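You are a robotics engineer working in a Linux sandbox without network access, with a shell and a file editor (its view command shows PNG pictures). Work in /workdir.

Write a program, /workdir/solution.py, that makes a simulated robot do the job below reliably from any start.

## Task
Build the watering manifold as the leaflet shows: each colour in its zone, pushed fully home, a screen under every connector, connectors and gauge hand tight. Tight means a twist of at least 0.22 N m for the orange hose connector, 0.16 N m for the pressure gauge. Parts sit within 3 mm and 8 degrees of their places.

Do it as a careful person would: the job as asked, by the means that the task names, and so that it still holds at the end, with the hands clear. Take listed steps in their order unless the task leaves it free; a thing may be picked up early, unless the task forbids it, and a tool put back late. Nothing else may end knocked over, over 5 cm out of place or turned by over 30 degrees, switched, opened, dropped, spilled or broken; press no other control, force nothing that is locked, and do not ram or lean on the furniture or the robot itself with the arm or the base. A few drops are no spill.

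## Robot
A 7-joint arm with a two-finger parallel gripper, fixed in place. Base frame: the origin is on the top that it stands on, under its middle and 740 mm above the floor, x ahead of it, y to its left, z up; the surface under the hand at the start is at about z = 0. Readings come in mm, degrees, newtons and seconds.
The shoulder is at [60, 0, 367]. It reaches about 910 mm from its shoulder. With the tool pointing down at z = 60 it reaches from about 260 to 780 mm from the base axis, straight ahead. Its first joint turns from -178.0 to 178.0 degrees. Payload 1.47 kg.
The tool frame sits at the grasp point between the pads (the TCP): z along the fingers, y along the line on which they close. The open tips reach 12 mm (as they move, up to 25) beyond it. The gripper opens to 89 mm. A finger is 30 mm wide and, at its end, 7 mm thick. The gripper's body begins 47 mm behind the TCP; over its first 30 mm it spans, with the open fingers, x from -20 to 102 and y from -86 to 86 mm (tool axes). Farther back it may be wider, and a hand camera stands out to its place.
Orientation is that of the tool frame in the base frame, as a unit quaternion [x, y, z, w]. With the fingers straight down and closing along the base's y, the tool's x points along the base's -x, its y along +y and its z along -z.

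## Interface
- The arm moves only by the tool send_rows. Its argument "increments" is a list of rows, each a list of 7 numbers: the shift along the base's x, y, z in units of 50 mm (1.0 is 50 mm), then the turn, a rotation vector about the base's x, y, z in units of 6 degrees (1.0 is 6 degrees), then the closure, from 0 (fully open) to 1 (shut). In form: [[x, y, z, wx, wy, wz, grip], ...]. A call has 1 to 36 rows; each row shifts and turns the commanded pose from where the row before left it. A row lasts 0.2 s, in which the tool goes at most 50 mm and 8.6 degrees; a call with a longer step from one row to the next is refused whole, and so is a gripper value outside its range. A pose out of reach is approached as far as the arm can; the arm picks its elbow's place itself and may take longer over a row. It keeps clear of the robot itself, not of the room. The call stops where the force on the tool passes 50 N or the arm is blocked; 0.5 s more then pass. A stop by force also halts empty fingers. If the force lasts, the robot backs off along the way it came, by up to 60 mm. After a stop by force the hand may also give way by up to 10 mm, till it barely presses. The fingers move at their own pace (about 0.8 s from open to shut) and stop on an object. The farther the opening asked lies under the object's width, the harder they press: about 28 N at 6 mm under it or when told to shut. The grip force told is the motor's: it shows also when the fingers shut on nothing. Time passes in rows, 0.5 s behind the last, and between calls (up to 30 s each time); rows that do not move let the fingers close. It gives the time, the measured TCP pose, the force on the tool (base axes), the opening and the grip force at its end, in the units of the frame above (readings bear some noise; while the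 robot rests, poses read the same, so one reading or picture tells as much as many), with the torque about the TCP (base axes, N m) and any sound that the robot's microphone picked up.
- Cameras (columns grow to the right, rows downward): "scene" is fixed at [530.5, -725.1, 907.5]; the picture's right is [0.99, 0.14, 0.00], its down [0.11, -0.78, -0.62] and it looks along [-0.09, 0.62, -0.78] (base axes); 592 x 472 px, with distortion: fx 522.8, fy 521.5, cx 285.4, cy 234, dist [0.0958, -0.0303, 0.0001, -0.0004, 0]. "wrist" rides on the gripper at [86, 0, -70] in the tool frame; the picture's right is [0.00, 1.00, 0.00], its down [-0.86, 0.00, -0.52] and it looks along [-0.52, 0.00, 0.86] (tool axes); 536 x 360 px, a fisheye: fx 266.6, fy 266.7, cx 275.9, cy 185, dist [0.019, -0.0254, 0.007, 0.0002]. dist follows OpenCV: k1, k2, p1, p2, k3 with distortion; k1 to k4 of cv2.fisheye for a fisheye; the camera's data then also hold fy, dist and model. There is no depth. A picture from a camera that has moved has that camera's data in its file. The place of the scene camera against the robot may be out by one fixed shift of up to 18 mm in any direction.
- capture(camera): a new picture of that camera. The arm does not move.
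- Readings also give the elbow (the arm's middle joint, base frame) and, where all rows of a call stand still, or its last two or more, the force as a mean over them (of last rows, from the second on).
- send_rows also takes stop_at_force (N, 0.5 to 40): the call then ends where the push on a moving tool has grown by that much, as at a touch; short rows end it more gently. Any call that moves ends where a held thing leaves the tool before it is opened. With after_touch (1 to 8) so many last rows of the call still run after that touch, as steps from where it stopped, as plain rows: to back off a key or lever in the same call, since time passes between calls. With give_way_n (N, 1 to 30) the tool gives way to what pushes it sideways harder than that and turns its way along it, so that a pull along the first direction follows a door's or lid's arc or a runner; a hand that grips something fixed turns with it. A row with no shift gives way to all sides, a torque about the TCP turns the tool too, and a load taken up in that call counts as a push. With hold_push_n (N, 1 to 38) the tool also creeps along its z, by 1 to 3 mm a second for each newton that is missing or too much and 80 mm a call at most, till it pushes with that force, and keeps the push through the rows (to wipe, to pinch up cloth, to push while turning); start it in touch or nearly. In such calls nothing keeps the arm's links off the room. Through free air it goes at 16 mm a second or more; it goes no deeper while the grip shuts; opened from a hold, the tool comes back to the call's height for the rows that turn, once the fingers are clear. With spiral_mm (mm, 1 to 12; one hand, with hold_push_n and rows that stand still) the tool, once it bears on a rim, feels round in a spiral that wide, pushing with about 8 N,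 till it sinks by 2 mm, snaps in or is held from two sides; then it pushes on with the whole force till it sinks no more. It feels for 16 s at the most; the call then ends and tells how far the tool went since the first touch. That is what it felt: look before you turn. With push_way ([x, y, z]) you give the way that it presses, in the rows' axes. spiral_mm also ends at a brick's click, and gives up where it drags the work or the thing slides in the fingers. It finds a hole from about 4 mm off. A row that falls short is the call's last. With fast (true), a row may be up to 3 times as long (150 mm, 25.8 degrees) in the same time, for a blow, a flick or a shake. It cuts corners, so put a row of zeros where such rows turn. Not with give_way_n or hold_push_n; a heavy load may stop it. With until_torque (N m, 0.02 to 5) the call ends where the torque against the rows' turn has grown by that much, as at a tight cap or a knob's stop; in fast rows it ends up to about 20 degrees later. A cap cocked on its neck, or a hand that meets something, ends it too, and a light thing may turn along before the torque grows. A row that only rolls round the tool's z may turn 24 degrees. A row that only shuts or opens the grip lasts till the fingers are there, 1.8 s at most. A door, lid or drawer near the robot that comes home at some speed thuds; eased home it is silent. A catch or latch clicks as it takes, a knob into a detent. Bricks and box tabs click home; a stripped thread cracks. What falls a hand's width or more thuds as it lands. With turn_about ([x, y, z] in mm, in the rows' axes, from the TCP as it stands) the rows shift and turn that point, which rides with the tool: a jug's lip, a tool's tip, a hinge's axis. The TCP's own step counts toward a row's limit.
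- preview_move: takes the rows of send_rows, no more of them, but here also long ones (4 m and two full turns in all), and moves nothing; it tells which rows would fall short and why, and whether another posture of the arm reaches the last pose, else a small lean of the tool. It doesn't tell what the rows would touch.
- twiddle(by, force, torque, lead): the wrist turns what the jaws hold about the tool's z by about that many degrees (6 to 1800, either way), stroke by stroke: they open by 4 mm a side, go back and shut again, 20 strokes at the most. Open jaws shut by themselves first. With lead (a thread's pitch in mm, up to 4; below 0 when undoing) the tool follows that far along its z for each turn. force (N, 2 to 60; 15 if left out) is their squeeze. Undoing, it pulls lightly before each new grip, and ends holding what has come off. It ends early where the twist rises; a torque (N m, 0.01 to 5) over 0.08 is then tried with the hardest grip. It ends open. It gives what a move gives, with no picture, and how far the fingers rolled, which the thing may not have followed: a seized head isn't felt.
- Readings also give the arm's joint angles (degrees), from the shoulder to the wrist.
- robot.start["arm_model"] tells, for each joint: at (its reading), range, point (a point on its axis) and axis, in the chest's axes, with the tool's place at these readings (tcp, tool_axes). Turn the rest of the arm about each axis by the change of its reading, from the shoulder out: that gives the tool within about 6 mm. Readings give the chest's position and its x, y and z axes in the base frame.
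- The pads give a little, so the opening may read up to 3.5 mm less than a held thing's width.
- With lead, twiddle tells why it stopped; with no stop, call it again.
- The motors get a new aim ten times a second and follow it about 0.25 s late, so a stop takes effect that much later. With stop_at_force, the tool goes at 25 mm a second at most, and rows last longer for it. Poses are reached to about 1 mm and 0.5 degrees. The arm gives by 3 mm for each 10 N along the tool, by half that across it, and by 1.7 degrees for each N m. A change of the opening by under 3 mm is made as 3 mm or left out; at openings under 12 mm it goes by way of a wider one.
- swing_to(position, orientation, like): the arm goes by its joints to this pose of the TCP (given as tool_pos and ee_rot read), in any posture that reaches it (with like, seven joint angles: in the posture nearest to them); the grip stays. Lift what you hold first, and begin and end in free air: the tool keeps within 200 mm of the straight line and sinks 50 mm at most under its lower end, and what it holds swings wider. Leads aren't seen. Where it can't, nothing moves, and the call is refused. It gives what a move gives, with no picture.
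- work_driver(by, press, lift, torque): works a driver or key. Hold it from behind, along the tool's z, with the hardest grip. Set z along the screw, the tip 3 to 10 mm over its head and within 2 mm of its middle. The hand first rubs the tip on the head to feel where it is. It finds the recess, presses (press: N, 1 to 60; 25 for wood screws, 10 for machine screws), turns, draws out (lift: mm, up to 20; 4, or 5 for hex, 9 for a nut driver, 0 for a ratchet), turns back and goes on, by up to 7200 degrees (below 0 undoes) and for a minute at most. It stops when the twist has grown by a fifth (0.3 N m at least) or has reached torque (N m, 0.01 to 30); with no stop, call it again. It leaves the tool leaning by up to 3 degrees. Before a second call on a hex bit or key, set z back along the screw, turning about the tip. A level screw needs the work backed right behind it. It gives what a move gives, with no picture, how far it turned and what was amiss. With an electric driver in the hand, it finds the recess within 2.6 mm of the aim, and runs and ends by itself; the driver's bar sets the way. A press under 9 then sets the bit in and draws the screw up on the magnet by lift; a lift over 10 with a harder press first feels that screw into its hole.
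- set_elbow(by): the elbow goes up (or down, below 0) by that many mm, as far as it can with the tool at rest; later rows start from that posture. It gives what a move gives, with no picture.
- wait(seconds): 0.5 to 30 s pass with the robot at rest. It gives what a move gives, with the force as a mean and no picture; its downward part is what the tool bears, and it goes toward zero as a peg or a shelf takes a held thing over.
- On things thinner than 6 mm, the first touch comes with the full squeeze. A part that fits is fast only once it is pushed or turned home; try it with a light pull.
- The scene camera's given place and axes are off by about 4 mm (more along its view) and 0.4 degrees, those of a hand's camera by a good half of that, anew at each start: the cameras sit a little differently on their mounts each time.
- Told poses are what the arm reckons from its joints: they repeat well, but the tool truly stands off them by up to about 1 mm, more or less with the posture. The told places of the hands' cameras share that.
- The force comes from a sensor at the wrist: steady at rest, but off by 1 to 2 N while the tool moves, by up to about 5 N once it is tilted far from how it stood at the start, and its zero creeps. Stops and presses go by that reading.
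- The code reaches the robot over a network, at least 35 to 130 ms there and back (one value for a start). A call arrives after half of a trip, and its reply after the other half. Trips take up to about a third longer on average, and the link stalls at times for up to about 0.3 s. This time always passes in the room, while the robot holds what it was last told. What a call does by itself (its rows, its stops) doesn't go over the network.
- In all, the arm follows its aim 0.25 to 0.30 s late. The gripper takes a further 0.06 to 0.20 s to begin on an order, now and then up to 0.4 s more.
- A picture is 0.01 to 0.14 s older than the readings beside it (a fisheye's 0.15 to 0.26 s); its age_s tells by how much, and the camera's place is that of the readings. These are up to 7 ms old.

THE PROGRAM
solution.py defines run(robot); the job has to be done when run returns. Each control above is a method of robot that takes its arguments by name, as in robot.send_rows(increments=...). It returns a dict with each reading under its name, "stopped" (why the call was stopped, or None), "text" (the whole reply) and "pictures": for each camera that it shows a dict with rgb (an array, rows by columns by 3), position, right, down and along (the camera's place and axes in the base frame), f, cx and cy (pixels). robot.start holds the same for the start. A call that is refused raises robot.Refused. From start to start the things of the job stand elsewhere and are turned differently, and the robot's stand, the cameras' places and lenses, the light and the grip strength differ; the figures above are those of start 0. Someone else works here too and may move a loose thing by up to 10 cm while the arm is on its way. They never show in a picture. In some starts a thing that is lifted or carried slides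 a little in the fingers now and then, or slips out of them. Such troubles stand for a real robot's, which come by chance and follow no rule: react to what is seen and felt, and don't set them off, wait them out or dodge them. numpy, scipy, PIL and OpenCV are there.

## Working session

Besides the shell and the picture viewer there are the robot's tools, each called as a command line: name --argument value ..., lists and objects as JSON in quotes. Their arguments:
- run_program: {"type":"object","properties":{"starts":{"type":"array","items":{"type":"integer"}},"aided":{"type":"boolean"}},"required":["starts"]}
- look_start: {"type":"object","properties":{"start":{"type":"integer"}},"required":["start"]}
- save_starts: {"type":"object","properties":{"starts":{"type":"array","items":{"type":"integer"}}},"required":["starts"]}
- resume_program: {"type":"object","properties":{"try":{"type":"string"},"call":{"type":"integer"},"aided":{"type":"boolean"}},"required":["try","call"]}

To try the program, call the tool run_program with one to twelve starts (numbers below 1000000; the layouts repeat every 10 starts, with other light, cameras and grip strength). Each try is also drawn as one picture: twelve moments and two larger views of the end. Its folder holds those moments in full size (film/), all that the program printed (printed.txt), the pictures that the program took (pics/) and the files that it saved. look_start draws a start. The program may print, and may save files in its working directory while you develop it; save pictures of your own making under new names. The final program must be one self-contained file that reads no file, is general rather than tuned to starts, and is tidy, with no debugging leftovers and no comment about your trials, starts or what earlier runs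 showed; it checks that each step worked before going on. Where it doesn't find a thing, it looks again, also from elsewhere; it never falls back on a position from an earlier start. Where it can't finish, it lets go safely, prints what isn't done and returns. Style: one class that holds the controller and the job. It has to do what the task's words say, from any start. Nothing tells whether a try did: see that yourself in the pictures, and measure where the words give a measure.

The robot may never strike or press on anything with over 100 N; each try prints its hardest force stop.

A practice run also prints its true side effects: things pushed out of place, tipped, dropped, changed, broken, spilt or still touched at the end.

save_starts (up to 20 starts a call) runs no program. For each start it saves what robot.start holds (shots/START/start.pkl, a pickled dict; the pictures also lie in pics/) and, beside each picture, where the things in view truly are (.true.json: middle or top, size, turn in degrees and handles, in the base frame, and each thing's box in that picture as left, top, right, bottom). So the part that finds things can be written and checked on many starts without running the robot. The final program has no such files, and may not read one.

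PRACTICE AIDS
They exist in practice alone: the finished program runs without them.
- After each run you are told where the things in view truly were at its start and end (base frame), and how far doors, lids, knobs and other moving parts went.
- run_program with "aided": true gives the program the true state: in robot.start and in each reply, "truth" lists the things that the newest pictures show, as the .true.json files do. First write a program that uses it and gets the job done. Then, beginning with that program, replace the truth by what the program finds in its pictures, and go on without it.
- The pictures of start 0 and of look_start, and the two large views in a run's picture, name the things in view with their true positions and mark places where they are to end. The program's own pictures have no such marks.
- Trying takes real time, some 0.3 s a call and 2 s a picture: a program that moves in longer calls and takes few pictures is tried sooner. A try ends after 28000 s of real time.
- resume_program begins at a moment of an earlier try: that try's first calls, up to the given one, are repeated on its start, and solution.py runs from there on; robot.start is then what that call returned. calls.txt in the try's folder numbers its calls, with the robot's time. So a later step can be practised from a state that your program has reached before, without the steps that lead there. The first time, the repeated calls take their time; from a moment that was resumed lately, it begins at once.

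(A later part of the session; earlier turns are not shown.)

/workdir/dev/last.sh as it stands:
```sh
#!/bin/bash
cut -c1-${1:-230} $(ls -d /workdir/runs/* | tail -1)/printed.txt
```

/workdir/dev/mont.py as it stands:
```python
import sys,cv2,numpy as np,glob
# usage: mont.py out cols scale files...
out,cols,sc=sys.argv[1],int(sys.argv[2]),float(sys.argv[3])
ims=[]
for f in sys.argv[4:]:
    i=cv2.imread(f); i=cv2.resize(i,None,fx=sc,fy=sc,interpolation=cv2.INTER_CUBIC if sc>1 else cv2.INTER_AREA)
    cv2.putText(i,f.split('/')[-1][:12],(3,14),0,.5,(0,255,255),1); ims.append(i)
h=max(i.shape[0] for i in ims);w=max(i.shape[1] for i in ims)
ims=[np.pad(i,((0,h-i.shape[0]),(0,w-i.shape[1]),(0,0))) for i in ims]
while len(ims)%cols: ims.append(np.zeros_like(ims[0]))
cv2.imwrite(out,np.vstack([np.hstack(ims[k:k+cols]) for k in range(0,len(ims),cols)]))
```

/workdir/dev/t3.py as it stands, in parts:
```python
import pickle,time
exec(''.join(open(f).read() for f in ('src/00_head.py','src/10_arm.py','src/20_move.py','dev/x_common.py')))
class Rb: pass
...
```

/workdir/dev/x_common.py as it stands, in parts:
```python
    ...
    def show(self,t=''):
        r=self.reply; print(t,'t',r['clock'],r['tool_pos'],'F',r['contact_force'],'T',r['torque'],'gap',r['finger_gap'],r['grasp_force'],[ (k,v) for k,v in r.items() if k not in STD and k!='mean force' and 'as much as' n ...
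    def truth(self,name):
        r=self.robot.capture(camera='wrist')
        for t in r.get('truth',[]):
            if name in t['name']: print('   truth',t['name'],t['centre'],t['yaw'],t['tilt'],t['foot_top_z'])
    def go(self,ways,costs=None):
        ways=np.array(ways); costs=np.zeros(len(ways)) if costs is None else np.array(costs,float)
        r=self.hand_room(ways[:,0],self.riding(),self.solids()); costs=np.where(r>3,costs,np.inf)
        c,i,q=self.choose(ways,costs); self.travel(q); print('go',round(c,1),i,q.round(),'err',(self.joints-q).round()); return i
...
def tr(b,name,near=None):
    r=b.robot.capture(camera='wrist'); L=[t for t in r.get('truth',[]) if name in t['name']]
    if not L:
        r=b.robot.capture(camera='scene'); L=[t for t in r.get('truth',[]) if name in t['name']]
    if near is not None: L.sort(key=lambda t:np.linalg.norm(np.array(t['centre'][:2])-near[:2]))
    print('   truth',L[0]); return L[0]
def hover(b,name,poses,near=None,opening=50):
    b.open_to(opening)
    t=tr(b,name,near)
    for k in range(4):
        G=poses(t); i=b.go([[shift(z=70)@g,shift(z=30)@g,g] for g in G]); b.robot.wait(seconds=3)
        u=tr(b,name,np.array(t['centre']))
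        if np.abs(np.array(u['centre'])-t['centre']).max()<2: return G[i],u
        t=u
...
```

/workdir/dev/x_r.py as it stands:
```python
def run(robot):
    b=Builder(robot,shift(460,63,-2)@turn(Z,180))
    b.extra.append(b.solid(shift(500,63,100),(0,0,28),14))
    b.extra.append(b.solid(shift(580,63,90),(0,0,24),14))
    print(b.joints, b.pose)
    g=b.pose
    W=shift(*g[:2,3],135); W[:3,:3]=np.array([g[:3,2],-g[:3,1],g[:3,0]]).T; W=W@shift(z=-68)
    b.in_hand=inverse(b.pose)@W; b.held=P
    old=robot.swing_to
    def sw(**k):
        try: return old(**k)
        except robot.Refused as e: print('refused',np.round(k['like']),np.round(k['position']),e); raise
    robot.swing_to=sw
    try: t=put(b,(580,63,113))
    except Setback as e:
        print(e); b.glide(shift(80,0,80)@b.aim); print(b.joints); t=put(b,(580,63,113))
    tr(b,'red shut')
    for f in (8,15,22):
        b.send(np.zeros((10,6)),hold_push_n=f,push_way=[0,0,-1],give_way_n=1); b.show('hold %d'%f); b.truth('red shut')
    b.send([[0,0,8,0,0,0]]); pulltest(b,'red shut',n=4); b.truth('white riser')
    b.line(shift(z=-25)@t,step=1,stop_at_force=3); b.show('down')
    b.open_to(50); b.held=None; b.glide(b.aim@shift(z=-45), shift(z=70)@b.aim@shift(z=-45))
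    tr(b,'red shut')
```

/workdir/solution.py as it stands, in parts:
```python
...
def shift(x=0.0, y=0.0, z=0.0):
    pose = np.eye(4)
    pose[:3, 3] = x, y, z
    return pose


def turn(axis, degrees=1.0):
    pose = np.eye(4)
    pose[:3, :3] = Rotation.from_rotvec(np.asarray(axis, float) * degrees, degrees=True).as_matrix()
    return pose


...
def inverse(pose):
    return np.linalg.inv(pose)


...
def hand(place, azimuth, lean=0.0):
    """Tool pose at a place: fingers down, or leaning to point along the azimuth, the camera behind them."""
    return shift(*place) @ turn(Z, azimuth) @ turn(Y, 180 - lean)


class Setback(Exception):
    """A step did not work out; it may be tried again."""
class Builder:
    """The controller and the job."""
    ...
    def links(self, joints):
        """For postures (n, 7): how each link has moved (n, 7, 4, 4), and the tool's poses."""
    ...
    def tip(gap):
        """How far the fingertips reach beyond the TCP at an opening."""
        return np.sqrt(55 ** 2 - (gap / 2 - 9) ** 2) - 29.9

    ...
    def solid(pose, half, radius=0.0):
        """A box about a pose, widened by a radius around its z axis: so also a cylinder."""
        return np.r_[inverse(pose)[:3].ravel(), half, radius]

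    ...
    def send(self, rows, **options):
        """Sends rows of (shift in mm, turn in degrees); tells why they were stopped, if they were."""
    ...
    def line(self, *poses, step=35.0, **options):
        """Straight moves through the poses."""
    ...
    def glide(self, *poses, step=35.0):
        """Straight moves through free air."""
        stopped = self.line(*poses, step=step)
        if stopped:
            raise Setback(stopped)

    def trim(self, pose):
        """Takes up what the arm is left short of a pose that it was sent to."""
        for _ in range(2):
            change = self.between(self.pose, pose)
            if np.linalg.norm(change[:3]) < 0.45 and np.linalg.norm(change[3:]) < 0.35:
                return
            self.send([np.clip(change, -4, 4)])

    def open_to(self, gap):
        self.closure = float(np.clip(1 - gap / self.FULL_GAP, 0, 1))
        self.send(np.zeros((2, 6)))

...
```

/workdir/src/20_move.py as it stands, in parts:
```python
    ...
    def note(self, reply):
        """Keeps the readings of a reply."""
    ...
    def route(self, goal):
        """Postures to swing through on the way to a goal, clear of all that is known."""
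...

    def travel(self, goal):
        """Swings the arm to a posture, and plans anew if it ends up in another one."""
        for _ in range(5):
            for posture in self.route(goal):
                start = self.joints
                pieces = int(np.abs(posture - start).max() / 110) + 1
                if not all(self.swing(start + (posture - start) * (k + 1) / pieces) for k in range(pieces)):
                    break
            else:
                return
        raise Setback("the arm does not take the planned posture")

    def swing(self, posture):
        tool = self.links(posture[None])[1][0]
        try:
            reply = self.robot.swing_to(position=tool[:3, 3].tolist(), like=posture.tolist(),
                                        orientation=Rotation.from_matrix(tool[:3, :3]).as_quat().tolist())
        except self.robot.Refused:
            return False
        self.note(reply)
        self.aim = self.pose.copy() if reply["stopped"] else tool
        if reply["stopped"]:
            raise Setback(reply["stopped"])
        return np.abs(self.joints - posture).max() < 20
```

resume_program --try "012_start2" --call 93 --aided true

```text
start 2: the program crashed; ended at 141 s after 11 calls; force stops 0; side effects: mf valve0 is still touched; picture: runs/013_start2/film.png
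truly, at the start (base frame, mm): filter screen middle [570.0, 243.0, 7.0], turned 10.0 degrees; filter screen middle [363.0, 126.0, 7.0], turned -149.0 degrees; filter screen middle [407.0, -24.0, 7.0], turned -169.0 degrees; white riser middle [711.0, 258.0, 11.0], turned -162.0 degrees; red shut-off valve middle [218.0, 172.0, 14.0], turned 81.0 degrees; orange hose connector middle [460.0, -5.0, 18.0], turned -70.0 degrees; grey riser middle [587.0, 323.0, 11.0], turned -55.0 degrees; blue shut-off valve middle [346.0, -20.0, 14.0], turned 1.0 degrees; orange hose connector middle [675.0, 72.0, 18.0], turned 149.0 degrees; purple riser middle [618.0, -6.0, 11.0], turned 94.0 degrees; green shut-off valve middle [294.0, 366.0, 14.0], turned 180.0 degrees; orange hose connector middle [459.0, 296.0, 18.0], turned 144.0 degrees; pressure gauge middle [317.0, 270.0, 20.0], turned 60.0 degrees; plywood screen holder middle [460.0, 183.0, 11.0], turned 180.0 degrees; manifold leaflet middle [460.0, -166.0, 131.0], turned -180.0 degrees
truly, at the end (base frame, mm): filter screen middle [570.0, 243.0, 7.0], turned 10.0 degrees; filter screen middle [363.0, 126.0, 7.0], turned -149.0 degrees; filter screen middle [407.0, -24.0, 7.0], turned -169.0 degrees; white riser middle [580.0, 63.0, 82.0], turned 89.0 degrees; red shut-off valve middle [297.0, 171.0, 214.0], turned 80.0 degrees; orange hose connector middle [460.0, -5.0, 18.0], turned -70.0 degrees; grey riser middle [500.0, 63.0, 90.0], turned 88.0 degrees; blue shut-off valve middle [346.0, -20.0, 14.0], turned 1.0 degrees; orange hose connector middle [675.0, 72.0, 18.0], turned 149.0 degrees; purple riser middle [618.0, -6.0, 11.0], turned 94.0 degrees; green shut-off valve middle [294.0, 366.0, 14.0], turned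 180.0 degrees; orange hose connector middle [459.0, 296.0, 18.0], turned 144.0 degrees; pressure gauge middle [317.0, 270.0, 20.0], turned 60.0 degrees; plywood screen holder middle [460.0, 183.0, 11.0], turned 180.0 degrees; manifold leaflet middle [460.0, -166.0, 131.0], turned -180.0 degrees
hing moved
refused [ -2.  23.  54. 121.  86.  11. -26.] [444. 462. 266.] it found no way there; nothing moved
refused [  3.  25.  40. 117.  54.  34.  -2.] [439. 450. 248.] it found no way there; nothing moved
the arm does not take the planned posture
[ -32.7   17.9   73.5  127.6  157.1  -49.4 -115.9]
refused [  0.  27.  37. 106.  58.  21. -11.] [601. 406. 312.] it found no way there; nothing moved
refused [ -7.  27.  45. 113.  84.   4. -34.] [608. 338. 271.] it found no way there; nothing moved
refused [ -2.  15.  45. 115.  65.  18. -15.] [537. 428. 364.] it found no way there; nothing moved
refused [ -8.  27.  45. 113.  86.   3. -36.] [608. 333. 271.] it found no way there; nothing moved
refused [ -9.  26.  47. 113.  88.   1. -39.] [608. 325. 271.] it found no way there; nothing moved
Traceback (most recent call last):
  File "solution.py", line 448, in run
    try: t=put(b,(580,63,113))
           ~~~^^^^^^^^^^^^^^^^
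  File "solution.py", line 429, in put
    i=b.go([[shift(z=z)@t for z in (40,10,-20)]+[shift(z=-15)@t@shift(z=-35)] for t in T]); t=T[i]
  File "solution.py", line 390, in go
    c,i,q=self.choose(ways,costs); self.travel(q); print('go',round(c,1),i,q.round(),'err',(self.joints-q).round()); return i
                                   ~~~~~~~~~~~^^^
  File "solution.py", line 352, in travel
    raise Setback("the arm does not take the planned posture")
<run_path>.Setback: the arm does not take the planned posture

During handling of the above exception, another exception occurred:

Traceback (most recent call last):
  File "solution.py", line 450, in run
    print(e); b.glide(shift(80,0,80)@b.aim); print(b.joints); t=put(b,(580,63,113))
                                                                ~~~^^^^^^^^^^^^^^^^
  File "solution.py", line 429, in put
    i=b.go([[shift(z=z)@t for z in (40,10,-20)]+[shift(z=-15)@t@shift(z=-35)] for t in T]); t=T[i]
  File "solution.py", line 390, in go
    c,i,q=self.choose(ways,costs); self.travel(q); print('go',round(c,1),i,q.round(),'err',(self.joints-q).round()); return i
                                   ~~~~~~~~~~~^^^
  File "solution.py", line 352, in travel
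    raise Setback("the arm does not take the planned posture")
<run_path>.Setback: the arm does not take the planned posture
```

```bash
cd /workdir && python3 - <<'EOF'
s=open('src/20_move.py').read()
a=s.index('    def travel(self, goal):'); b=s.index('    def swing(self, posture):')
s=s[:a]+'''    def travel(self, goal):
        """Swings the arm to a posture, and plans anew if it ends up in another one."""
        for _ in range(5):
            if all(self.swing_in_legs(posture) for posture in self.route(goal)):
                return
        raise Setback("the arm does not take the planned posture")

    def swing_in_legs(self, posture, depth=0):
        """Goes straight in the joints, in legs over which the tool neither bows out nor sinks far."""
        start, share = self.joints, np.linspace(0, 1, 9)[:, None]
        path = self.links(start + share * (posture - start))[1][:, :3, 3]
        bow = np.linalg.norm(path - path[0] - share * (path[-1] - path[0]), axis=1).max()
        sink = min(path[0, 2], path[-1, 2]) - path[:, 2].min()
        if np.abs(posture - start).max() < 110 and bow < 120 and sink < 25:
            try:
                return self.swing(posture)
            except self.robot.Refused:
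                pass
        return depth < 4 and all(self.swing_in_legs(part, depth + 1) for part in ((start + posture) / 2, posture))

    def swing(self, posture):
        tool = self.links(posture[None])[1][0]
        reply = self.note(self.robot.swing_to(position=tool[:3, 3].tolist(), like=posture.tolist(),
                                              orientation=Rotation.from_matrix(tool[:3, :3]).as_quat().tolist()))
        self.aim = self.pose.copy() if reply["stopped"] else tool
        if reply["stopped"]:
            raise Setback(reply["stopped"])
        return np.abs(self.joints - posture).max() < 20

'''
open('src/20_move.py','w').write(s)
EOF
cat src/*.py dev/x_common.py dev/x_r.py > solution.py
```

```text
(no output)
```

resume_program --try "012_start2" --call 93 --aided true

```text
start 2: the program ran to its end; ended at 176 s after 31 calls; force stops 0; side effects: none; picture: runs/014_start2/film.png
truly, at the start (base frame, mm): filter screen middle [570.0, 243.0, 7.0], turned 10.0 degrees; filter screen middle [363.0, 126.0, 7.0], turned -149.0 degrees; filter screen middle [407.0, -24.0, 7.0], turned -169.0 degrees; white riser middle [711.0, 258.0, 11.0], turned -162.0 degrees; red shut-off valve middle [218.0, 172.0, 14.0], turned 81.0 degrees; orange hose connector middle [460.0, -5.0, 18.0], turned -70.0 degrees; grey riser middle [587.0, 323.0, 11.0], turned -55.0 degrees; blue shut-off valve middle [346.0, -20.0, 14.0], turned 1.0 degrees; orange hose connector middle [675.0, 72.0, 18.0], turned 149.0 degrees; purple riser middle [618.0, -6.0, 11.0], turned 94.0 degrees; green shut-off valve middle [294.0, 366.0, 14.0], turned 180.0 degrees; orange hose connector middle [459.0, 296.0, 18.0], turned 144.0 degrees;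 pressure gauge middle [317.0, 270.0, 20.0], turned 60.0 degrees; plywood screen holder middle [460.0, 183.0, 11.0], turned 180.0 degrees; manifold leaflet middle [460.0, -166.0, 131.0], turned -180.0 degrees
truly, at the end (base frame, mm): filter screen middle [570.0, 243.0, 7.0], turned 10.0 degrees; filter screen middle [363.0, 126.0, 7.0], turned -149.0 degrees; filter screen middle [407.0, -24.0, 7.0], turned -169.0 degrees; white riser middle [580.0, 63.0, 82.0], turned 89.0 degrees; red shut-off valve middle [586.0, 60.0, 128.0], turned 60.0 degrees; orange hose connector middle [460.0, -5.0, 18.0], turned -70.0 degrees; grey riser middle [500.0, 63.0, 90.0], turned 88.0 degrees; blue shut-off valve middle [346.0, -20.0, 14.0], turned 1.0 degrees; orange hose connector middle [675.0, 72.0, 18.0], turned 149.0 degrees; purple riser middle [618.0, -6.0, 11.0], turned 94.0 degrees; green shut-off valve middle [294.0, 366.0, 14.0], turned 180.0 degrees; orange hose connector middle [459.0, 296.0, 18.0], turned 144.0 degrees; pressure gauge middle [317.0, 270.0, 20.0], turned 60.0 degrees; plywood screen holder middle [460.0, 183.0, 11.0], turned 180.0 degrees; yellow tube middle [805.0, 98.0, 3.0]; yellow stem plug middle [805.0, 205.0, 5.0], turned 0.0 degrees
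[ -20.1   14.7   69.   145.2  153.4  -32.2 -100.1] [[  0.99  -0.15   0.   251.  ]
 [ -0.15  -0.99  -0.   159.5 ]
 [  0.    -0.    -1.   146.  ]
 [  0.     0.     0.     1.  ]]
refused [  4.  29.  38. 115.  50.  37.   9.] [427. 446. 216.] it found no way there; nothing moved
refused [ -8.  22.  54. 130. 102.   2. -46.] [446. 351. 190.] it found no way there; nothing moved
go 1.9 7 [ 33.  59.   2.  77. -65. 114. 142.] err [ 2.  0. -3.  0.  1. -1. -1.]
over t 150.8 [580.0, 74.3, 186.5] F [-0.7, -0.6, -0.6] T [0.0, 0.01, 0.09] gap 25.6 28.0 [] 
touch depth -1.1 t 152.9 [580.0, 74.2, 182.1] F [-0.7, -0.8, 0.4] T [-0.01, 0.03, 0.08] gap 25.6 27.7 [] STOP
spiral t 157.5 [580.0, 72.9, 168.2] F [-0.4, -0.7, 0.8] T [0.01, 0.01, 0.08] gap 25.2 27.6 [('the tool went since the first touch', [-0.6, -1.4, -13.9]), ('stopped in row 3', 'it sank and bears again, or is held from two sides; the commanded pose is now the measured one')] STOP
   truth {'name': 'red shut-off valve', 'centre': [586.0, 60.0, 133.0], 'size': [39.0, 53.0, 66.0], 'yaw': 60.0, 'tilt': 1, 'foot_top_z': [99.0, 166.0]}
hold 8 t 160.1 [580.3, 73.1, 168.0] F [-0.1, -0.9, 7.5] T [-0.07, -0.01, 0.03] gap 25.2 27.9 [] 
   truth red shut-off valve [586.0, 60.0, 133.0] 60.0 1 [99.0, 166.0]
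hold 15 t 162.8 [580.3, 73.1, 167.0] F [-0.1, -0.7, 14.6] T [-0.13, -0.06, 0.15] gap 25.2 28.0 [] 
   truth red shut-off valve [586.0, 60.0, 132.0] 59.0 2 [98.0, 165.0]
hold 22 t 165.4 [580.7, 72.6, 162.3] F [-2.1, -0.4, 19.7] T [-0.08, 0.03, 0.08] gap 25.2 27.7 [('heard', 'snap')] 
   truth red shut-off valve [586.0, 60.0, 127.0] 59.0 1 [94.0, 161.0]
pulled 3 t 171.3 [579.6, 72.2, 162.7] F [7.6, -2.5, -7.5] T [0.0, -0.42, 0.13] gap 25.6 28.0 [] 
   truth red shut-off valve [586.0, 60.0, 128.0] 60.0 1 [94.0, 161.0]
   truth white riser [580.0, 63.0, 82.0] 89.0 0 [51.0, 113.0]
down t 172.9 [579.4, 72.2, 162.7] F [2.3, -1.9, -0.1] T [-0.04, -0.07, 0.07] gap 25.6 27.8 [] STOP
   truth {'name': 'red shut-off valve', 'centre': [586.0, 60.0, 128.0], 'size': [39.0, 53.0, 66.0], 'yaw': 60.0, 'tilt': 1, 'foot_top_z': [94.0, 161.0]}
```

```bash
cd /workdir && cat > dev/x_r.py <<'EOF'
def run(robot):
    b=Builder(robot,shift(460,63,-2)@turn(Z,180))
    b.extra.append(b.solid(shift(500,63,100),(0,0,28),14))
    b.extra.append(b.solid(shift(580,63,110),(0,0,50),20))
    b.open_to(0)
    T=[hand([500,63,128+b.tip(0)+5],a) for a in (0,180,20,160)]
    i=b.go([[shift(z=z)@t for z in (50,0,-10)] for t in T]); t=T[i]; b.glide(t)
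    b.line(shift(z=-35)@t,step=1,stop_at_force=3); b.show('top %.1f'%(b.pose[2,3]-b.tip(0)))
    for f in (15,20,25,30,34,38):
        b.send(np.zeros((8,6)),hold_push_n=f,give_way_n=1); b.show('top %d %.1f'%(f,b.pose[2,3]-b.tip(0)))
        if 'heard' in b.reply: break
    b.glide(shift(z=70)@b.aim); b.truth('grey')
    # turn the valve
    b.open_to(50)
    T=[hand([580,63,161-12+b.tip(26)],a) for a in range(0,360,30)]
    i=b.go([[shift(z=z)@t for z in (30,0)]+[t@turn(Z,-a) for a in range(20,121,20)] for t in T]); t=T[i]; b.glide(t); b.trim(t)
    b.open_to(0); b.show('shut')
    for k in range(4):
        b.send([[0,0,0,0,0,4]]*3,until_torque=1.0); b.show('turn'); b.truth('red shut'); b.truth('white riser')
        if b.reply['stopped']: break
    b.open_to(50); b.glide(shift(z=40)@b.aim); b.truth('red shut')
EOF
cat src/*.py dev/x_common.py dev/x_r.py > solution.py; tail -1 runs/014_start2/calls.txt
```

```text
122 175.9 s capture
```

resume_program --try "014_start2" --call 122 --aided true

```text
start 2: the program ran to its end; ended at 209 s after 33 calls; force stops 0; side effects: none; picture: runs/015_start2/film.png
truly, at the start (base frame, mm): filter screen middle [570.0, 243.0, 7.0], turned 10.0 degrees; filter screen middle [363.0, 126.0, 7.0], turned -149.0 degrees; filter screen middle [407.0, -24.0, 7.0], turned -169.0 degrees; white riser middle [711.0, 258.0, 11.0], turned -162.0 degrees; red shut-off valve middle [218.0, 172.0, 14.0], turned 81.0 degrees; orange hose connector middle [460.0, -5.0, 18.0], turned -70.0 degrees; grey riser middle [587.0, 323.0, 11.0], turned -55.0 degrees; blue shut-off valve middle [346.0, -20.0, 14.0], turned 1.0 degrees; orange hose connector middle [675.0, 72.0, 18.0], turned 149.0 degrees; purple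 riser middle [618.0, -6.0, 11.0], turned 94.0 degrees; green shut-off valve middle [294.0, 366.0, 14.0], turned 180.0 degrees; orange hose connector middle [459.0, 296.0, 18.0], turned 144.0 degrees; pressure gauge middle [317.0, 270.0, 20.0], turned 60.0 degrees; plywood screen holder middle [460.0, 183.0, 11.0], turned 180.0 degrees; manifold leaflet middle [460.0, -166.0, 131.0], turned -180.0 degrees
truly, at the end (base frame, mm): filter screen middle [570.0, 243.0, 7.0], turned 10.0 degrees; filter screen middle [363.0, 126.0, 7.0], turned -149.0 degrees; filter screen middle [407.0, -24.0, 7.0], turned -169.0 degrees; white riser middle [580.0, 63.0, 82.0], turned 89.0 degrees; red shut-off valve middle [586.0, 65.0, 127.0], turned 108.0 degrees; orange hose connector middle [460.0, -5.0, 18.0], turned -70.0 degrees; grey riser middle [500.0, 63.0, 89.0], turned 88.0 degrees; blue shut-off valve middle [346.0, -20.0, 14.0], turned 1.0 degrees; orange hose connector middle [675.0, 72.0, 18.0], turned 149.0 degrees; purple riser middle [618.0, -6.0, 11.0], turned 94.0 degrees; green shut-off valve middle [294.0, 366.0, 14.0], turned 180.0 degrees; orange hose connector middle [459.0, 296.0, 18.0], turned 144.0 degrees; pressure gauge middle [317.0, 270.0, 20.0], turned 60.0 degrees; plywood screen holder middle [460.0, 183.0, 11.0], turned 180.0 degrees; manifold leaflet middle [460.0, -166.0, 131.0], turned -180.0 degrees; yellow tube middle [805.0, 98.0, 3.0]
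go 0.9 3 [  8.   5.   0. 132.  -0.  43.  28.] err [-0. -0.  0.  0. -0. -0.  0.]
top 128.2 t 183.6 [500.0, 63.0, 152.6] F [-0.6, -0.3, 0.5] T [0.05, -0.07, 0.01] gap 0.0 21.4 [] STOP
top 15 127.9 t 185.8 [501.1, 63.3, 152.3] F [-2.0, -1.1, 15.2] T [0.06, 0.02, 0.0] gap 0.0 22.1 [] 
top 20 127.8 t 188.0 [501.2, 63.0, 152.2] F [-1.5, -0.9, 19.5] T [0.07, -0.08, 0.0] gap 0.0 21.9 [] 
top 25 127.6 t 190.2 [501.4, 63.1, 152.0] F [-0.9, -0.6, 25.9] T [0.05, -0.02, 0.0] gap 0.0 21.7 [] 
top 30 126.7 t 192.4 [500.3, 62.9, 151.1] F [0.5, -0.8, 28.6] T [0.05, -0.12, 0.0] gap 0.0 21.6 [('heard', 'snap')] 
   truth grey riser [500.0, 63.0, 89.0] 88.0 0 [51.0, 127.0]
go 0.2 5 [ 11.  19.  -4. 114.   2.  47.  36.] err [-0.  0.  0. -0.  0.  0. -0.]
shut t 201.2 [580.0, 62.8, 174.5] F [-0.5, -0.5, -0.2] T [0.08, -0.05, -0.01] gap 25.6 27.7 [] 
turn t 202.4 [580.2, 62.7, 174.4] F [-0.2, -0.4, -0.1] T [0.06, -0.04, -0.19] gap 25.6 27.5 [] 
   truth red shut-off valve [586.0, 61.0, 127.0] 72.0 1 [94.0, 161.0]
   truth white riser [580.0, 63.0, 82.0] 89.0 0 [51.0, 113.0]
turn t 203.7 [580.3, 62.7, 174.4] F [-0.3, -0.2, -0.3] T [0.05, -0.04, -0.16] gap 25.6 27.7 [] 
   truth red shut-off valve [586.0, 62.0, 127.0] 83.0 1 [94.0, 161.0]
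   truth white riser [580.0, 63.0, 82.0] 89.0 0 [51.0, 113.0]
turn t 205.0 [580.5, 63.1, 174.4] F [0.2, -0.1, -0.5] T [0.18, -0.11, -0.15] gap 25.6 28.1 [] 
   truth red shut-off valve [586.0, 64.0, 127.0] 95.0 1 [94.0, 161.0]
   truth white riser [580.0, 63.0, 82.0] 89.0 0 [51.0, 113.0]
turn t 206.3 [580.1, 62.8, 174.4] F [1.4, 1.1, -0.3] T [0.22, -0.1, -0.2] gap 25.6 28.1 [] 
   truth red shut-off valve [586.0, 65.0, 127.0] 108.0 1 [94.0, 161.0]
   truth white riser [580.0, 63.0, 82.0] 89.0 0 [51.0, 113.0]
   truth red shut-off valve [586.0, 65.0, 127.0] 108.0 1 [94.0, 161.0]
```

```bash
cd /workdir && tail -1 runs/015_start2/calls.txt; cat > dev/x_r.py <<'EOF'
def run(robot):
    b=Builder(robot,shift(460,63,-2)@turn(Z,180))
    b.extra.append(b.solid(shift(500,63,100),(0,0,28),14))
    b.extra.append(b.solid(shift(580,63,110),(0,0,50),20))
    b.glide(shift(z=-40)@b.aim); b.open_to(0)
    for lim in (0.2,0.25,0.3,0.35,0.4,0.5):
        b.send([[0,0,0,0,0,-1]]*3); b.show('back')
        b.send([[0,0,0,0,0,1]]*14,until_torque=lim); b.show('turn %.2f'%lim); print(b.reply['stopped']); b.truth('red shut')
    u=tr(b,'red shut'); b.glide(b.aim@turn(Z,-(180-u['yaw'])))
    b.open_to(50); b.glide(shift(z=40)@b.aim); b.truth('red shut')
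    g,u=hover(b,'filter screen',lambda t:[hand([*t['centre'][:2],-2+b.tip(25)+9],a) for a in range(0,360,45)],near=np.array([570,243]),opening=45)
    b.glide(g); b.trim(g); b.open_to(0); b.show('shut'); b.glide(shift(z=60)@g); tr(b,'filter screen',np.array([570,243]))
    T=[hand([580,63,161-15+b.tip(25)+9],a) for a in range(0,360,45)]
    i=b.go([[shift(z=z)@t for z in (40,10,0)] for t in T]); t=T[i]
    b.glide(shift(z=17)@t); b.trim(shift(z=17)@t); tr(b,'filter screen',np.array([580,63])); robot.capture(camera='wrist')
    b.line(shift(z=-5)@t,step=1,stop_at_force=2); b.show('touch %.1f'%(b.pose[2,3]-t[2,3])); tr(b,'filter screen',np.array([580,63]))
    b.open_to(45); b.glide(shift(z=30)@b.aim); tr(b,'filter screen',np.array([580,63]))
EOF
cat src/*.py dev/x_common.py dev/x_r.py > solution.py
```

```text
155 208.9 s capture
```

resume_program --try "015_start2" --call 155 --aided true

```text
start 2: the program ran to its end; ended at 271 s after 49 calls; force stops 0; side effects: none; picture: runs/016_start2/film.png
truly, at the start (base frame, mm): filter screen middle [570.0, 243.0, 7.0], turned 10.0 degrees; filter screen middle [363.0, 126.0, 7.0], turned -149.0 degrees; filter screen middle [407.0, -24.0, 7.0], turned -169.0 degrees; white riser middle [711.0, 258.0, 11.0], turned -162.0 degrees; red shut-off valve middle [218.0, 172.0, 14.0], turned 81.0 degrees; orange hose connector middle [460.0, -5.0, 18.0], turned -70.0 degrees; grey riser middle [587.0, 323.0, 11.0], turned -55.0 degrees; blue shut-off valve middle [346.0, -20.0, 14.0], turned 1.0 degrees; orange hose connector middle [675.0, 72.0, 18.0], turned 149.0 degrees; purple riser middle [618.0, -6.0, 11.0], turned 94.0 degrees; green shut-off valve middle [294.0, 366.0, 14.0],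 turned 180.0 degrees; orange hose connector middle [459.0, 296.0, 18.0], turned 144.0 degrees; pressure gauge middle [317.0, 270.0, 20.0], turned 60.0 degrees; plywood screen holder middle [460.0, 183.0, 11.0], turned 180.0 degrees; manifold leaflet middle [460.0, -166.0, 131.0], turned -180.0 degrees
truly, at the end (base frame, mm): filter screen middle [580.0, 63.0, 154.0], turned -35.0 degrees; filter screen middle [363.0, 126.0, 7.0], turned -149.0 degrees; filter screen middle [407.0, -24.0, 7.0], turned -169.0 degrees; white riser middle [580.0, 63.0, 82.0], turned 89.0 degrees; red shut-off valve middle [580.0, 70.0, 127.0], turned -180.0 degrees; orange hose connector middle [460.0, -5.0, 18.0], turned -70.0 degrees; grey riser middle [500.0, 63.0, 89.0], turned 88.0 degrees; blue shut-off valve middle [346.0, -20.0, 14.0], turned 1.0 degrees; orange hose connector middle [675.0, 72.0, 18.0], turned 149.0 degrees; purple riser middle [618.0, -6.0, 11.0], turned 94.0 degrees; green shut-off valve middle [294.0, 366.0, 14.0], turned 180.0 degrees; orange hose connector middle [459.0, 296.0, 18.0], turned 144.0 degrees; pressure gauge middle [317.0, 270.0, 20.0], turned 60.0 degrees; plywood screen holder middle [460.0, 183.0, 11.0], turned 180.0 degrees; manifold leaflet middle [460.0, -166.0, 131.0], turned -180.0 degrees; yellow tube middle [805.0, 98.0, 3.0]
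0] T [0.05, -0.04, 0.19] gap 25.6 27.6 [] 
turn 0.30 t 226.4 [579.9, 62.8, 174.0] F [-0.7, -0.4, -0.1] T [0.1, -0.08, -0.19] gap 25.6 27.9 [] 
None
   truth red shut-off valve [585.0, 67.0, 127.0] 133.0 1 [94.0, 161.0]
back t 227.6 [579.9, 62.9, 174.0] F [-0.8, -0.2, -0.1] T [0.04, -0.1, 0.18] gap 25.6 28.0 [] 
turn 0.35 t 231.4 [580.0, 63.0, 174.0] F [-0.6, -0.2, -0.4] T [0.08, -0.07, -0.17] gap 25.6 27.0 [] 
None
   truth red shut-off valve [584.0, 68.0, 127.0] 144.0 0 [94.0, 161.0]
back t 232.7 [579.7, 62.9, 174.0] F [0.7, 0.6, -0.3] T [0.08, -0.16, 0.21] gap 25.6 28.3 [] 
turn 0.40 t 237.3 [579.9, 62.9, 174.0] F [-0.9, -0.2, 0.0] T [0.07, -0.11, -0.2] gap 25.6 28.1 [] 
None
   truth red shut-off valve [583.0, 69.0, 127.0] 155.0 1 [94.0, 161.0]
back t 238.5 [579.9, 63.1, 174.0] F [-0.7, -0.6, -0.3] T [0.08, -0.09, 0.18] gap 25.6 27.5 [] 
turn 0.50 t 241.9 [579.7, 62.8, 174.1] F [-0.7, -0.2, -0.2] T [0.11, -0.08, -0.2] gap 25.6 28.2 [] 
None
   truth red shut-off valve [582.0, 69.0, 127.0] 166.0 1 [94.0, 161.0]
   truth {'name': 'red shut-off valve', 'centre': [582.0, 69.0, 127.0], 'size': [39.0, 53.0, 66.0], 'yaw': 166.0, 'tilt': 1, 'foot_top_z': [94.0, 161.0]}
   truth red shut-off valve [580.0, 69.0, 127.0] -180.0 1 [94.0, 161.0]
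   truth {'name': 'filter screen', 'centre': [570.0, 243.0, 7.0], 'size': [25.0, 25.0, 18.0], 'yaw': 10.0, 'tilt': 0, 'foot_top_z': [-2.0, 16.0]}
go 0.2 6 [ 19.  37.   7. 105.  -7.  38. -60.] err [-1. -0.  1.  0. -1. -0.  1.]
   truth {'name': 'filter screen', 'centre': [570.0, 243.0, 7.0], 'size': [25.0, 25.0, 18.0], 'yaw': 10.0, 'tilt': 0, 'foot_top_z': [-2.0, 16.0]}
shut t 258.6 [569.4, 243.3, 31.6] F [-0.9, -0.6, 0.4] T [0.08, -0.08, 0.0] gap 11.2 27.7 [] 
   truth {'name': 'filter screen', 'centre': [570.0, 242.0, 68.0], 'size': [25.0, 25.0, 18.0], 'yaw': 10.0, 'tilt': 1, 'foot_top_z': [59.0, 77.0]}
go 0.2 5 [  8.  17.  -1. 113.   0.  49. -38.] err [-1. -0.  1.  0. -0. -0.  0.]
   truth {'name': 'filter screen', 'centre': [579.0, 63.0, 172.0], 'size': [25.0, 25.0, 18.0], 'yaw': -35.0, 'tilt': 1, 'foot_top_z': [163.0, 181.0]}
touch 5.2 t 268.1 [580.1, 63.7, 185.2] F [-0.7, -0.6, 0.2] T [0.09, -0.08, 0.01] gap 11.2 28.0 [] STOP
   truth {'name': 'filter screen', 'centre': [580.0, 63.0, 161.0], 'size': [25.0, 25.0, 18.0], 'yaw': -35.0, 'tilt': 1, 'foot_top_z': [152.0, 170.0]}
   truth {'name': 'filter screen', 'centre': [580.0, 63.0, 154.0], 'size': [25.0, 25.0, 18.0], 'yaw': -35.0, 'tilt': 1, 'foot_top_z': [145.0, 163.0]}
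```

```bash
cd /workdir && dev/last.sh 260; tail -1 $(ls -d runs/* | tail -1)/calls.txt
```

```text
back t 212.7 [579.3, 63.2, 174.2] F [-0.5, -0.9, 0.3] T [0.05, -0.1, 0.19] gap 25.6 28.1 [] 
turn 0.20 t 215.9 [579.5, 63.0, 174.2] F [-0.6, -0.7, -0.2] T [0.1, -0.07, 0.06] gap 25.6 27.9 [('stopped in row 9', 'the torque grew by the amount asked; the commanded pose is now the measured one')] STOP
stopped in row 9: the torque grew by the amount asked; the commanded pose is now the measured one
   truth red shut-off valve [586.0, 65.0, 127.0] 112.0 1 [94.0, 161.0]
back t 217.1 [579.6, 63.1, 174.2] F [-0.7, -0.5, 0.1] T [0.06, -0.08, 0.19] gap 25.6 27.4 [] 
turn 0.25 t 221.3 [579.7, 62.9, 174.1] F [-0.6, -0.1, 0.0] T [0.09, -0.07, -0.17] gap 25.6 27.6 [] 
None
   truth red shut-off valve [586.0, 66.0, 127.0] 122.0 1 [94.0, 161.0]
back t 222.6 [579.7, 63.0, 174.0] F [-0.3, -0.5, 0.0] T [0.05, -0.04, 0.19] gap 25.6 27.6 [] 
turn 0.30 t 226.4 [579.9, 62.8, 174.0] F [-0.7, -0.4, -0.1] T [0.1, -0.08, -0.19] gap 25.6 27.9 [] 
None
   truth red shut-off valve [585.0, 67.0, 127.0] 133.0 1 [94.0, 161.0]
back t 227.6 [579.9, 62.9, 174.0] F [-0.8, -0.2, -0.1] T [0.04, -0.1, 0.18] gap 25.6 28.0 [] 
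turn 0.35 t 231.4 [580.0, 63.0, 174.0] F [-0.6, -0.2, -0.4] T [0.08, -0.07, -0.17] gap 25.6 27.0 [] 
None
   truth red shut-off valve [584.0, 68.0, 127.0] 144.0 0 [94.0, 161.0]
back t 232.7 [579.7, 62.9, 174.0] F [0.7, 0.6, -0.3] T [0.08, -0.16, 0.21] gap 25.6 28.3 [] 
turn 0.40 t 237.3 [579.9, 62.9, 174.0] F [-0.9, -0.2, 0.0] T [0.07, -0.11, -0.2] gap 25.6 28.1 [] 
None
   truth red shut-off valve [583.0, 69.0, 127.0] 155.0 1 [94.0, 161.0]
back t 238.5 [579.9, 63.1, 174.0] F [-0.7, -0.6, -0.3] T [0.08, -0.09, 0.18] gap 25.6 27.5 [] 
turn 0.50 t 241.9 [579.7, 62.8, 174.1] F [-0.7, -0.2, -0.2] T [0.11, -0.08, -0.2] gap 25.6 28.2 [] 
None
   truth red shut-off valve [582.0, 69.0, 127.0] 166.0 1 [94.0, 161.0]
   truth {'name': 'red shut-off valve', 'centre': [582.0, 69.0, 127.0], 'size': [39.0, 53.0, 66.0], 'yaw': 166.0, 'tilt': 1, 'foot_top_z': [94.0, 161.0]}
   truth red shut-off valve [580.0, 69.0, 127.0] -180.0 1 [94.0, 161.0]
   truth {'name': 'filter screen', 'centre': [570.0, 243.0, 7.0], 'size': [25.0, 25.0, 18.0], 'yaw': 10.0, 'tilt': 0, 'foot_top_z': [-2.0, 16.0]}
go 0.2 6 [ 19.  37.   7. 105.  -7.  38. -60.] err [-1. -0.  1.  0. -1. -0.  1.]
   truth {'name': 'filter screen', 'centre': [570.0, 243.0, 7.0], 'size': [25.0, 25.0, 18.0], 'yaw': 10.0, 'tilt': 0, 'foot_top_z': [-2.0, 16.0]}
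shut t 258.6 [569.4, 243.3, 31.6] F [-0.9, -0.6, 0.4] T [0.08, -0.08, 0.0] gap 11.2 27.7 [] 
   truth {'name': 'filter screen', 'centre': [570.0, 242.0, 68.0], 'size': [25.0, 25.0, 18.0], 'yaw': 10.0, 'tilt': 1, 'foot_top_z': [59.0, 77.0]}
go 0.2 5 [  8.  17.  -1. 113.   0.  49. -38.] err [-1. -0.  1.  0. -0. -0.  0.]
   truth {'name': 'filter screen', 'centre': [579.0, 63.0, 172.0], 'size': [25.0, 25.0, 18.0], 'yaw': -35.0, 'tilt': 1, 'foot_top_z': [163.0, 181.0]}
touch 5.2 t 268.1 [580.1, 63.7, 185.2] F [-0.7, -0.6, 0.2] T [0.09, -0.08, 0.01] gap 11.2 28.0 [] STOP
   truth {'name': 'filter screen', 'centre': [580.0, 63.0, 161.0], 'size': [25.0, 25.0, 18.0], 'yaw': -35.0, 'tilt': 1, 'foot_top_z': [152.0, 170.0]}
   truth {'name': 'filter screen', 'centre': [580.0, 63.0, 154.0], 'size': [25.0, 25.0, 18.0], 'yaw': -35.0, 'tilt': 1, 'foot_top_z': [145.0, 163.0]}
204 270.8 s capture
```

```bash
cd /workdir && ls runs/016_start2/pics | tail -16; python3 dev/mont.py v/a.png 2 1.3 $(ls runs/016_start2/pics/*wrist.png | tail -6 | sed -n '1,2p;5,6p')
cat > dev/x_r.py <<'EOF'
def run(robot):
    b=Builder(robot,shift(460,63,-2)@turn(Z,180))
    b.extra.append(b.solid(shift(500,63,100),(0,0,28),14))
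    b.extra.append(b.solid(shift(580,63,110),(0,0,53),20))
    g,u=hover(b,'connector',lambda t:[hand([*t['centre'][:2],-2+b.tip(35)+3],a) for a in range(0,360,45)],near=np.array([459,296]),opening=55)
    b.glide(g); b.trim(g); b.open_to(0); b.show('shut'); b.glide(shift(z=80)@g); tr(b,'connector',np.array([459,296]))
    b.in_hand=inverse(g)@shift(*g[:2,3],-2); b.held=P
    T=[hand([580,63,161+b.tip(35)+3],a) for a in range(0,360,45)]
    i=b.go([[shift(z=z)@t for z in (40,10,-10)]+[t@turn(Z,a) for a in range(20,121,20)] for t in T]); t=T[i]
    b.glide(shift(z=6)@t); b.trim(shift(z=6)@t); tr(b,'connector',np.array([580,63]))
    b.line(shift(z=-15)@t,step=1,stop_at_force=3); b.show('touch %.1f'%(b.pose[2,3]-t[2,3])); tr(b,'connector',np.array([580,63]))
    b.send([[0]*6]*3+[[0,0,0,0,0,-10]]*10,hold_push_n=6,until_torque=0.15); b.show('turn %.1f'%(b.pose[2,3]-t[2,3])); tr(b,'connector',np.array([580,63])); b.truth('red shut')
    for k in range(6):
        r=b.note(robot.twiddle(by=360,force=20,torque=0.3,lead=2)); print(r['text'][-420:]); b.show('tw %.1f'%(b.pose[2,3]-t[2,3])); tr(b,'connector',np.array([580,63])); b.truth('red shut'); b.truth('white riser')
EOF
cat src/*.py dev/x_common.py dev/x_r.py > solution.py
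```

```text
217_wrist.json
217_wrist.png
219_wrist.json
219_wrist.png
224_wrist.json
224_wrist.png
230_wrist.json
230_wrist.png
237_wrist.json
237_wrist.png
238_wrist.json
238_wrist.png
240_wrist.json
240_wrist.png
243_wrist.json
243_wrist.png
```

View /workdir/v/a.png

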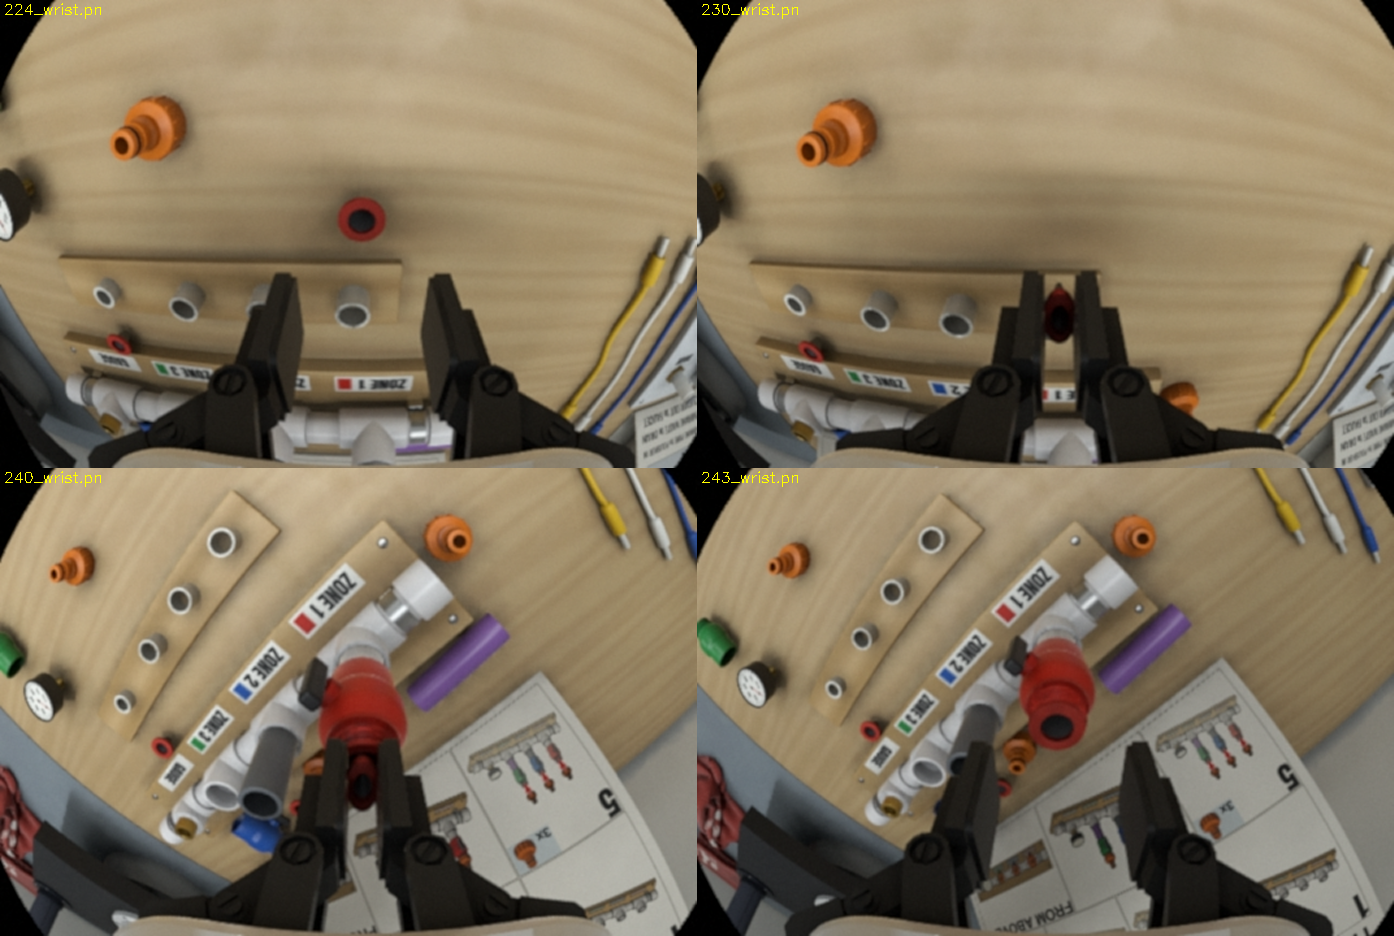

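resume_program --try "016_start2" --call 204 --aided true

```text
start 2: the program ran to its end; ended at 516 s after 47 calls; force stops 0; side effects: none; picture: runs/017_start2/film.png
truly, at the start (base frame, mm): filter screen middle [570.0, 243.0, 7.0], turned 10.0 degrees; filter screen middle [363.0, 126.0, 7.0], turned -149.0 degrees; filter screen middle [407.0, -24.0, 7.0], turned -169.0 degrees; white riser middle [711.0, 258.0, 11.0], turned -162.0 degrees; red shut-off valve middle [218.0, 172.0, 14.0], turned 81.0 degrees; orange hose connector middle [460.0, -5.0, 18.0], turned -70.0 degrees; grey riser middle [587.0, 323.0, 11.0], turned -55.0 degrees; blue shut-off valve middle [346.0, -20.0, 14.0], turned 1.0 degrees; orange hose connector middle [675.0, 72.0, 18.0], turned 149.0 degrees; purple riser middle [618.0, -6.0, 11.0], turned 94.0 degrees; green shut-off valve middle [294.0, 366.0, 14.0], turned 180.0 degrees; orange hose connector middle [459.0, 296.0, 18.0], turned 144.0 degrees; pressure gauge middle [317.0, 270.0, 20.0], turned 60.0 degrees; plywood screen holder middle [460.0, 183.0, 11.0], turned 180.0 degrees; manifold leaflet middle [460.0, -166.0, 131.0], turned -180.0 degrees
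truly, at the end (base frame, mm): filter screen middle [363.0, 126.0, 7.0], turned -149.0 degrees; filter screen middle [407.0, -24.0, 7.0], turned -169.0 degrees; white riser middle [580.0, 63.0, 82.0], turned 89.0 degrees; red shut-off valve middle [577.0, 57.0, 127.0], turned -26.0 degrees; orange hose connector middle [460.0, -5.0, 18.0], turned -70.0 degrees; grey riser middle [500.0, 63.0, 89.0], turned 88.0 degrees; blue shut-off valve middle [346.0, -20.0, 14.0], turned 1.0 degrees; orange hose connector middle [675.0, 72.0, 18.0], turned 149.0 degrees; purple riser middle [618.0, -6.0, 11.0], turned 94.0 degrees; green shut-off valve middle [294.0, 366.0, 14.0], turned 180.0 degrees; orange hose connector middle [580.0, 62.0, 170.0], turned -121.0 degrees; pressure gauge middle [317.0, 270.0, 20.0], turned 60.0 degrees; plywood screen holder middle [460.0, 183.0, 11.0], turned 180.0 degrees; manifold leaflet middle [460.0, -166.0, 131.0], turned -180.0 degrees; yellow tube middle [805.0, 98.0, 3.0]; yellow stem plug middle [805.0, -9.0, 5.0], turned 0.0 degrees
87, -0.461, -0.006, 0.0]
contact_force: [-1.0, -0.3, -0.3]
mean force: [-0.95, -0.17, -0.16]
torque: [0.04, -0.13, 0.0]
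finger_gap: 51.1
grasp_force: 0.1
joint angles: [20.3, 22.7, -14.4, 114.3, 8.4, 44.6, 55.7]
elbow: [213.9, 43.1, 618.0]
chest position: [0.1, 0.1, 367.1]
chest axes: [[1.0, 0.0, 0.0], [0.0, 1.0, 0.0], [0.0, 0.0, 1.0]]
fingers rolled: 360.0
strokes: 6
tw -11.4 t 429.0 [580.3, 62.3, 177.0] F [-1.0, -0.3, -0.3] T [0.04, -0.13, 0.0] gap 51.1 0.1 [('fingers rolled', 360.0), ('strokes', 6)] 
   truth {'name': 'orange hose connector', 'centre': [580.0, 62.0, 170.0], 'size': [35.0, 35.0, 40.0], 'yaw': -43.0, 'tilt': 0, 'foot_top_z': [150.0, 190.0]}
   truth red shut-off valve [585.0, 58.0, 127.0] 50.0 0 [94.0, 160.0]
   truth white riser [580.0, 63.0, 82.0] 89.0 0 [51.0, 113.0]
1.9
tool_pos: [580.0, 62.3, 177.0]
ee_rot: [0.887, -0.462, -0.009, 0.002]
contact_force: [-1.1, -0.6, -0.3]
mean force: [-0.87, -0.36, -0.32]
torque: [0.09, -0.15, 0.01]
finger_gap: 51.6
grasp_force: 0.0
joint angles: [19.3, 22.7, -13.4, 114.0, 7.8, 45.1, 56.3]
elbow: [214.9, 41.9, 617.8]
chest position: [0.1, 0.1, 367.1]
chest axes: [[1.0, 0.0, 0.0], [0.0, 1.0, 0.0], [0.0, 0.0, 1.0]]
fingers rolled: 360.0
strokes: 6
tw -11.4 t 471.9 [580.0, 62.3, 177.0] F [-1.1, -0.6, -0.3] T [0.09, -0.15, 0.01] gap 51.6 0.0 [('fingers rolled', 360.0), ('strokes', 6)] 
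   truth {'name': 'orange hose connector', 'centre': [580.0, 63.0, 170.0], 'size': [35.0, 35.0, 40.0], 'yaw': -82.0, 'tilt': 0, 'foot_top_z': [150.0, 190.0]}
   truth red shut-off valve [582.0, 56.0, 127.0] 12.0 0 [94.0, 160.0]
   truth white riser [580.0, 63.0, 82.0] 89.0 0 [51.0, 113.0]
15.6
tool_pos: [580.2, 62.4, 177.3]
ee_rot: [0.887, -0.461, -0.014, 0.006]
contact_force: [-0.7, -0.5, -0.5]
mean force: [-0.64, -0.26, -0.52]
torque: [0.08, -0.08, 0.0]
finger_gap: 51.6
grasp_force: 0.1
joint angles: [18.9, 23.1, -13.1, 113.1, 7.6, 46.2, 56.4]
elbow: [216.8, 40.9, 616.0]
chest position: [0.1, 0.1, 367.1]
chest axes: [[1.0, 0.0, 0.0], [0.0, 1.0, 0.0], [0.0, 0.0, 1.0]]
fingers rolled: 360.0
strokes: 6
tw -11.1 t 515.6 [580.2, 62.4, 177.3] F [-0.7, -0.5, -0.5] T [0.08, -0.08, 0.0] gap 51.6 0.1 [('fingers rolled', 360.0), ('strokes', 6)] 
   truth {'name': 'orange hose connector', 'centre': [580.0, 62.0, 170.0], 'size': [35.0, 35.0, 40.0], 'yaw': -121.0, 'tilt': 1, 'foot_top_z': [150.0, 190.0]}
   truth red shut-off valve [577.0, 57.0, 127.0] -26.0 1 [94.0, 161.0]
   truth white riser [580.0, 63.0, 82.0] 89.0 0 [51.0, 113.0]
```

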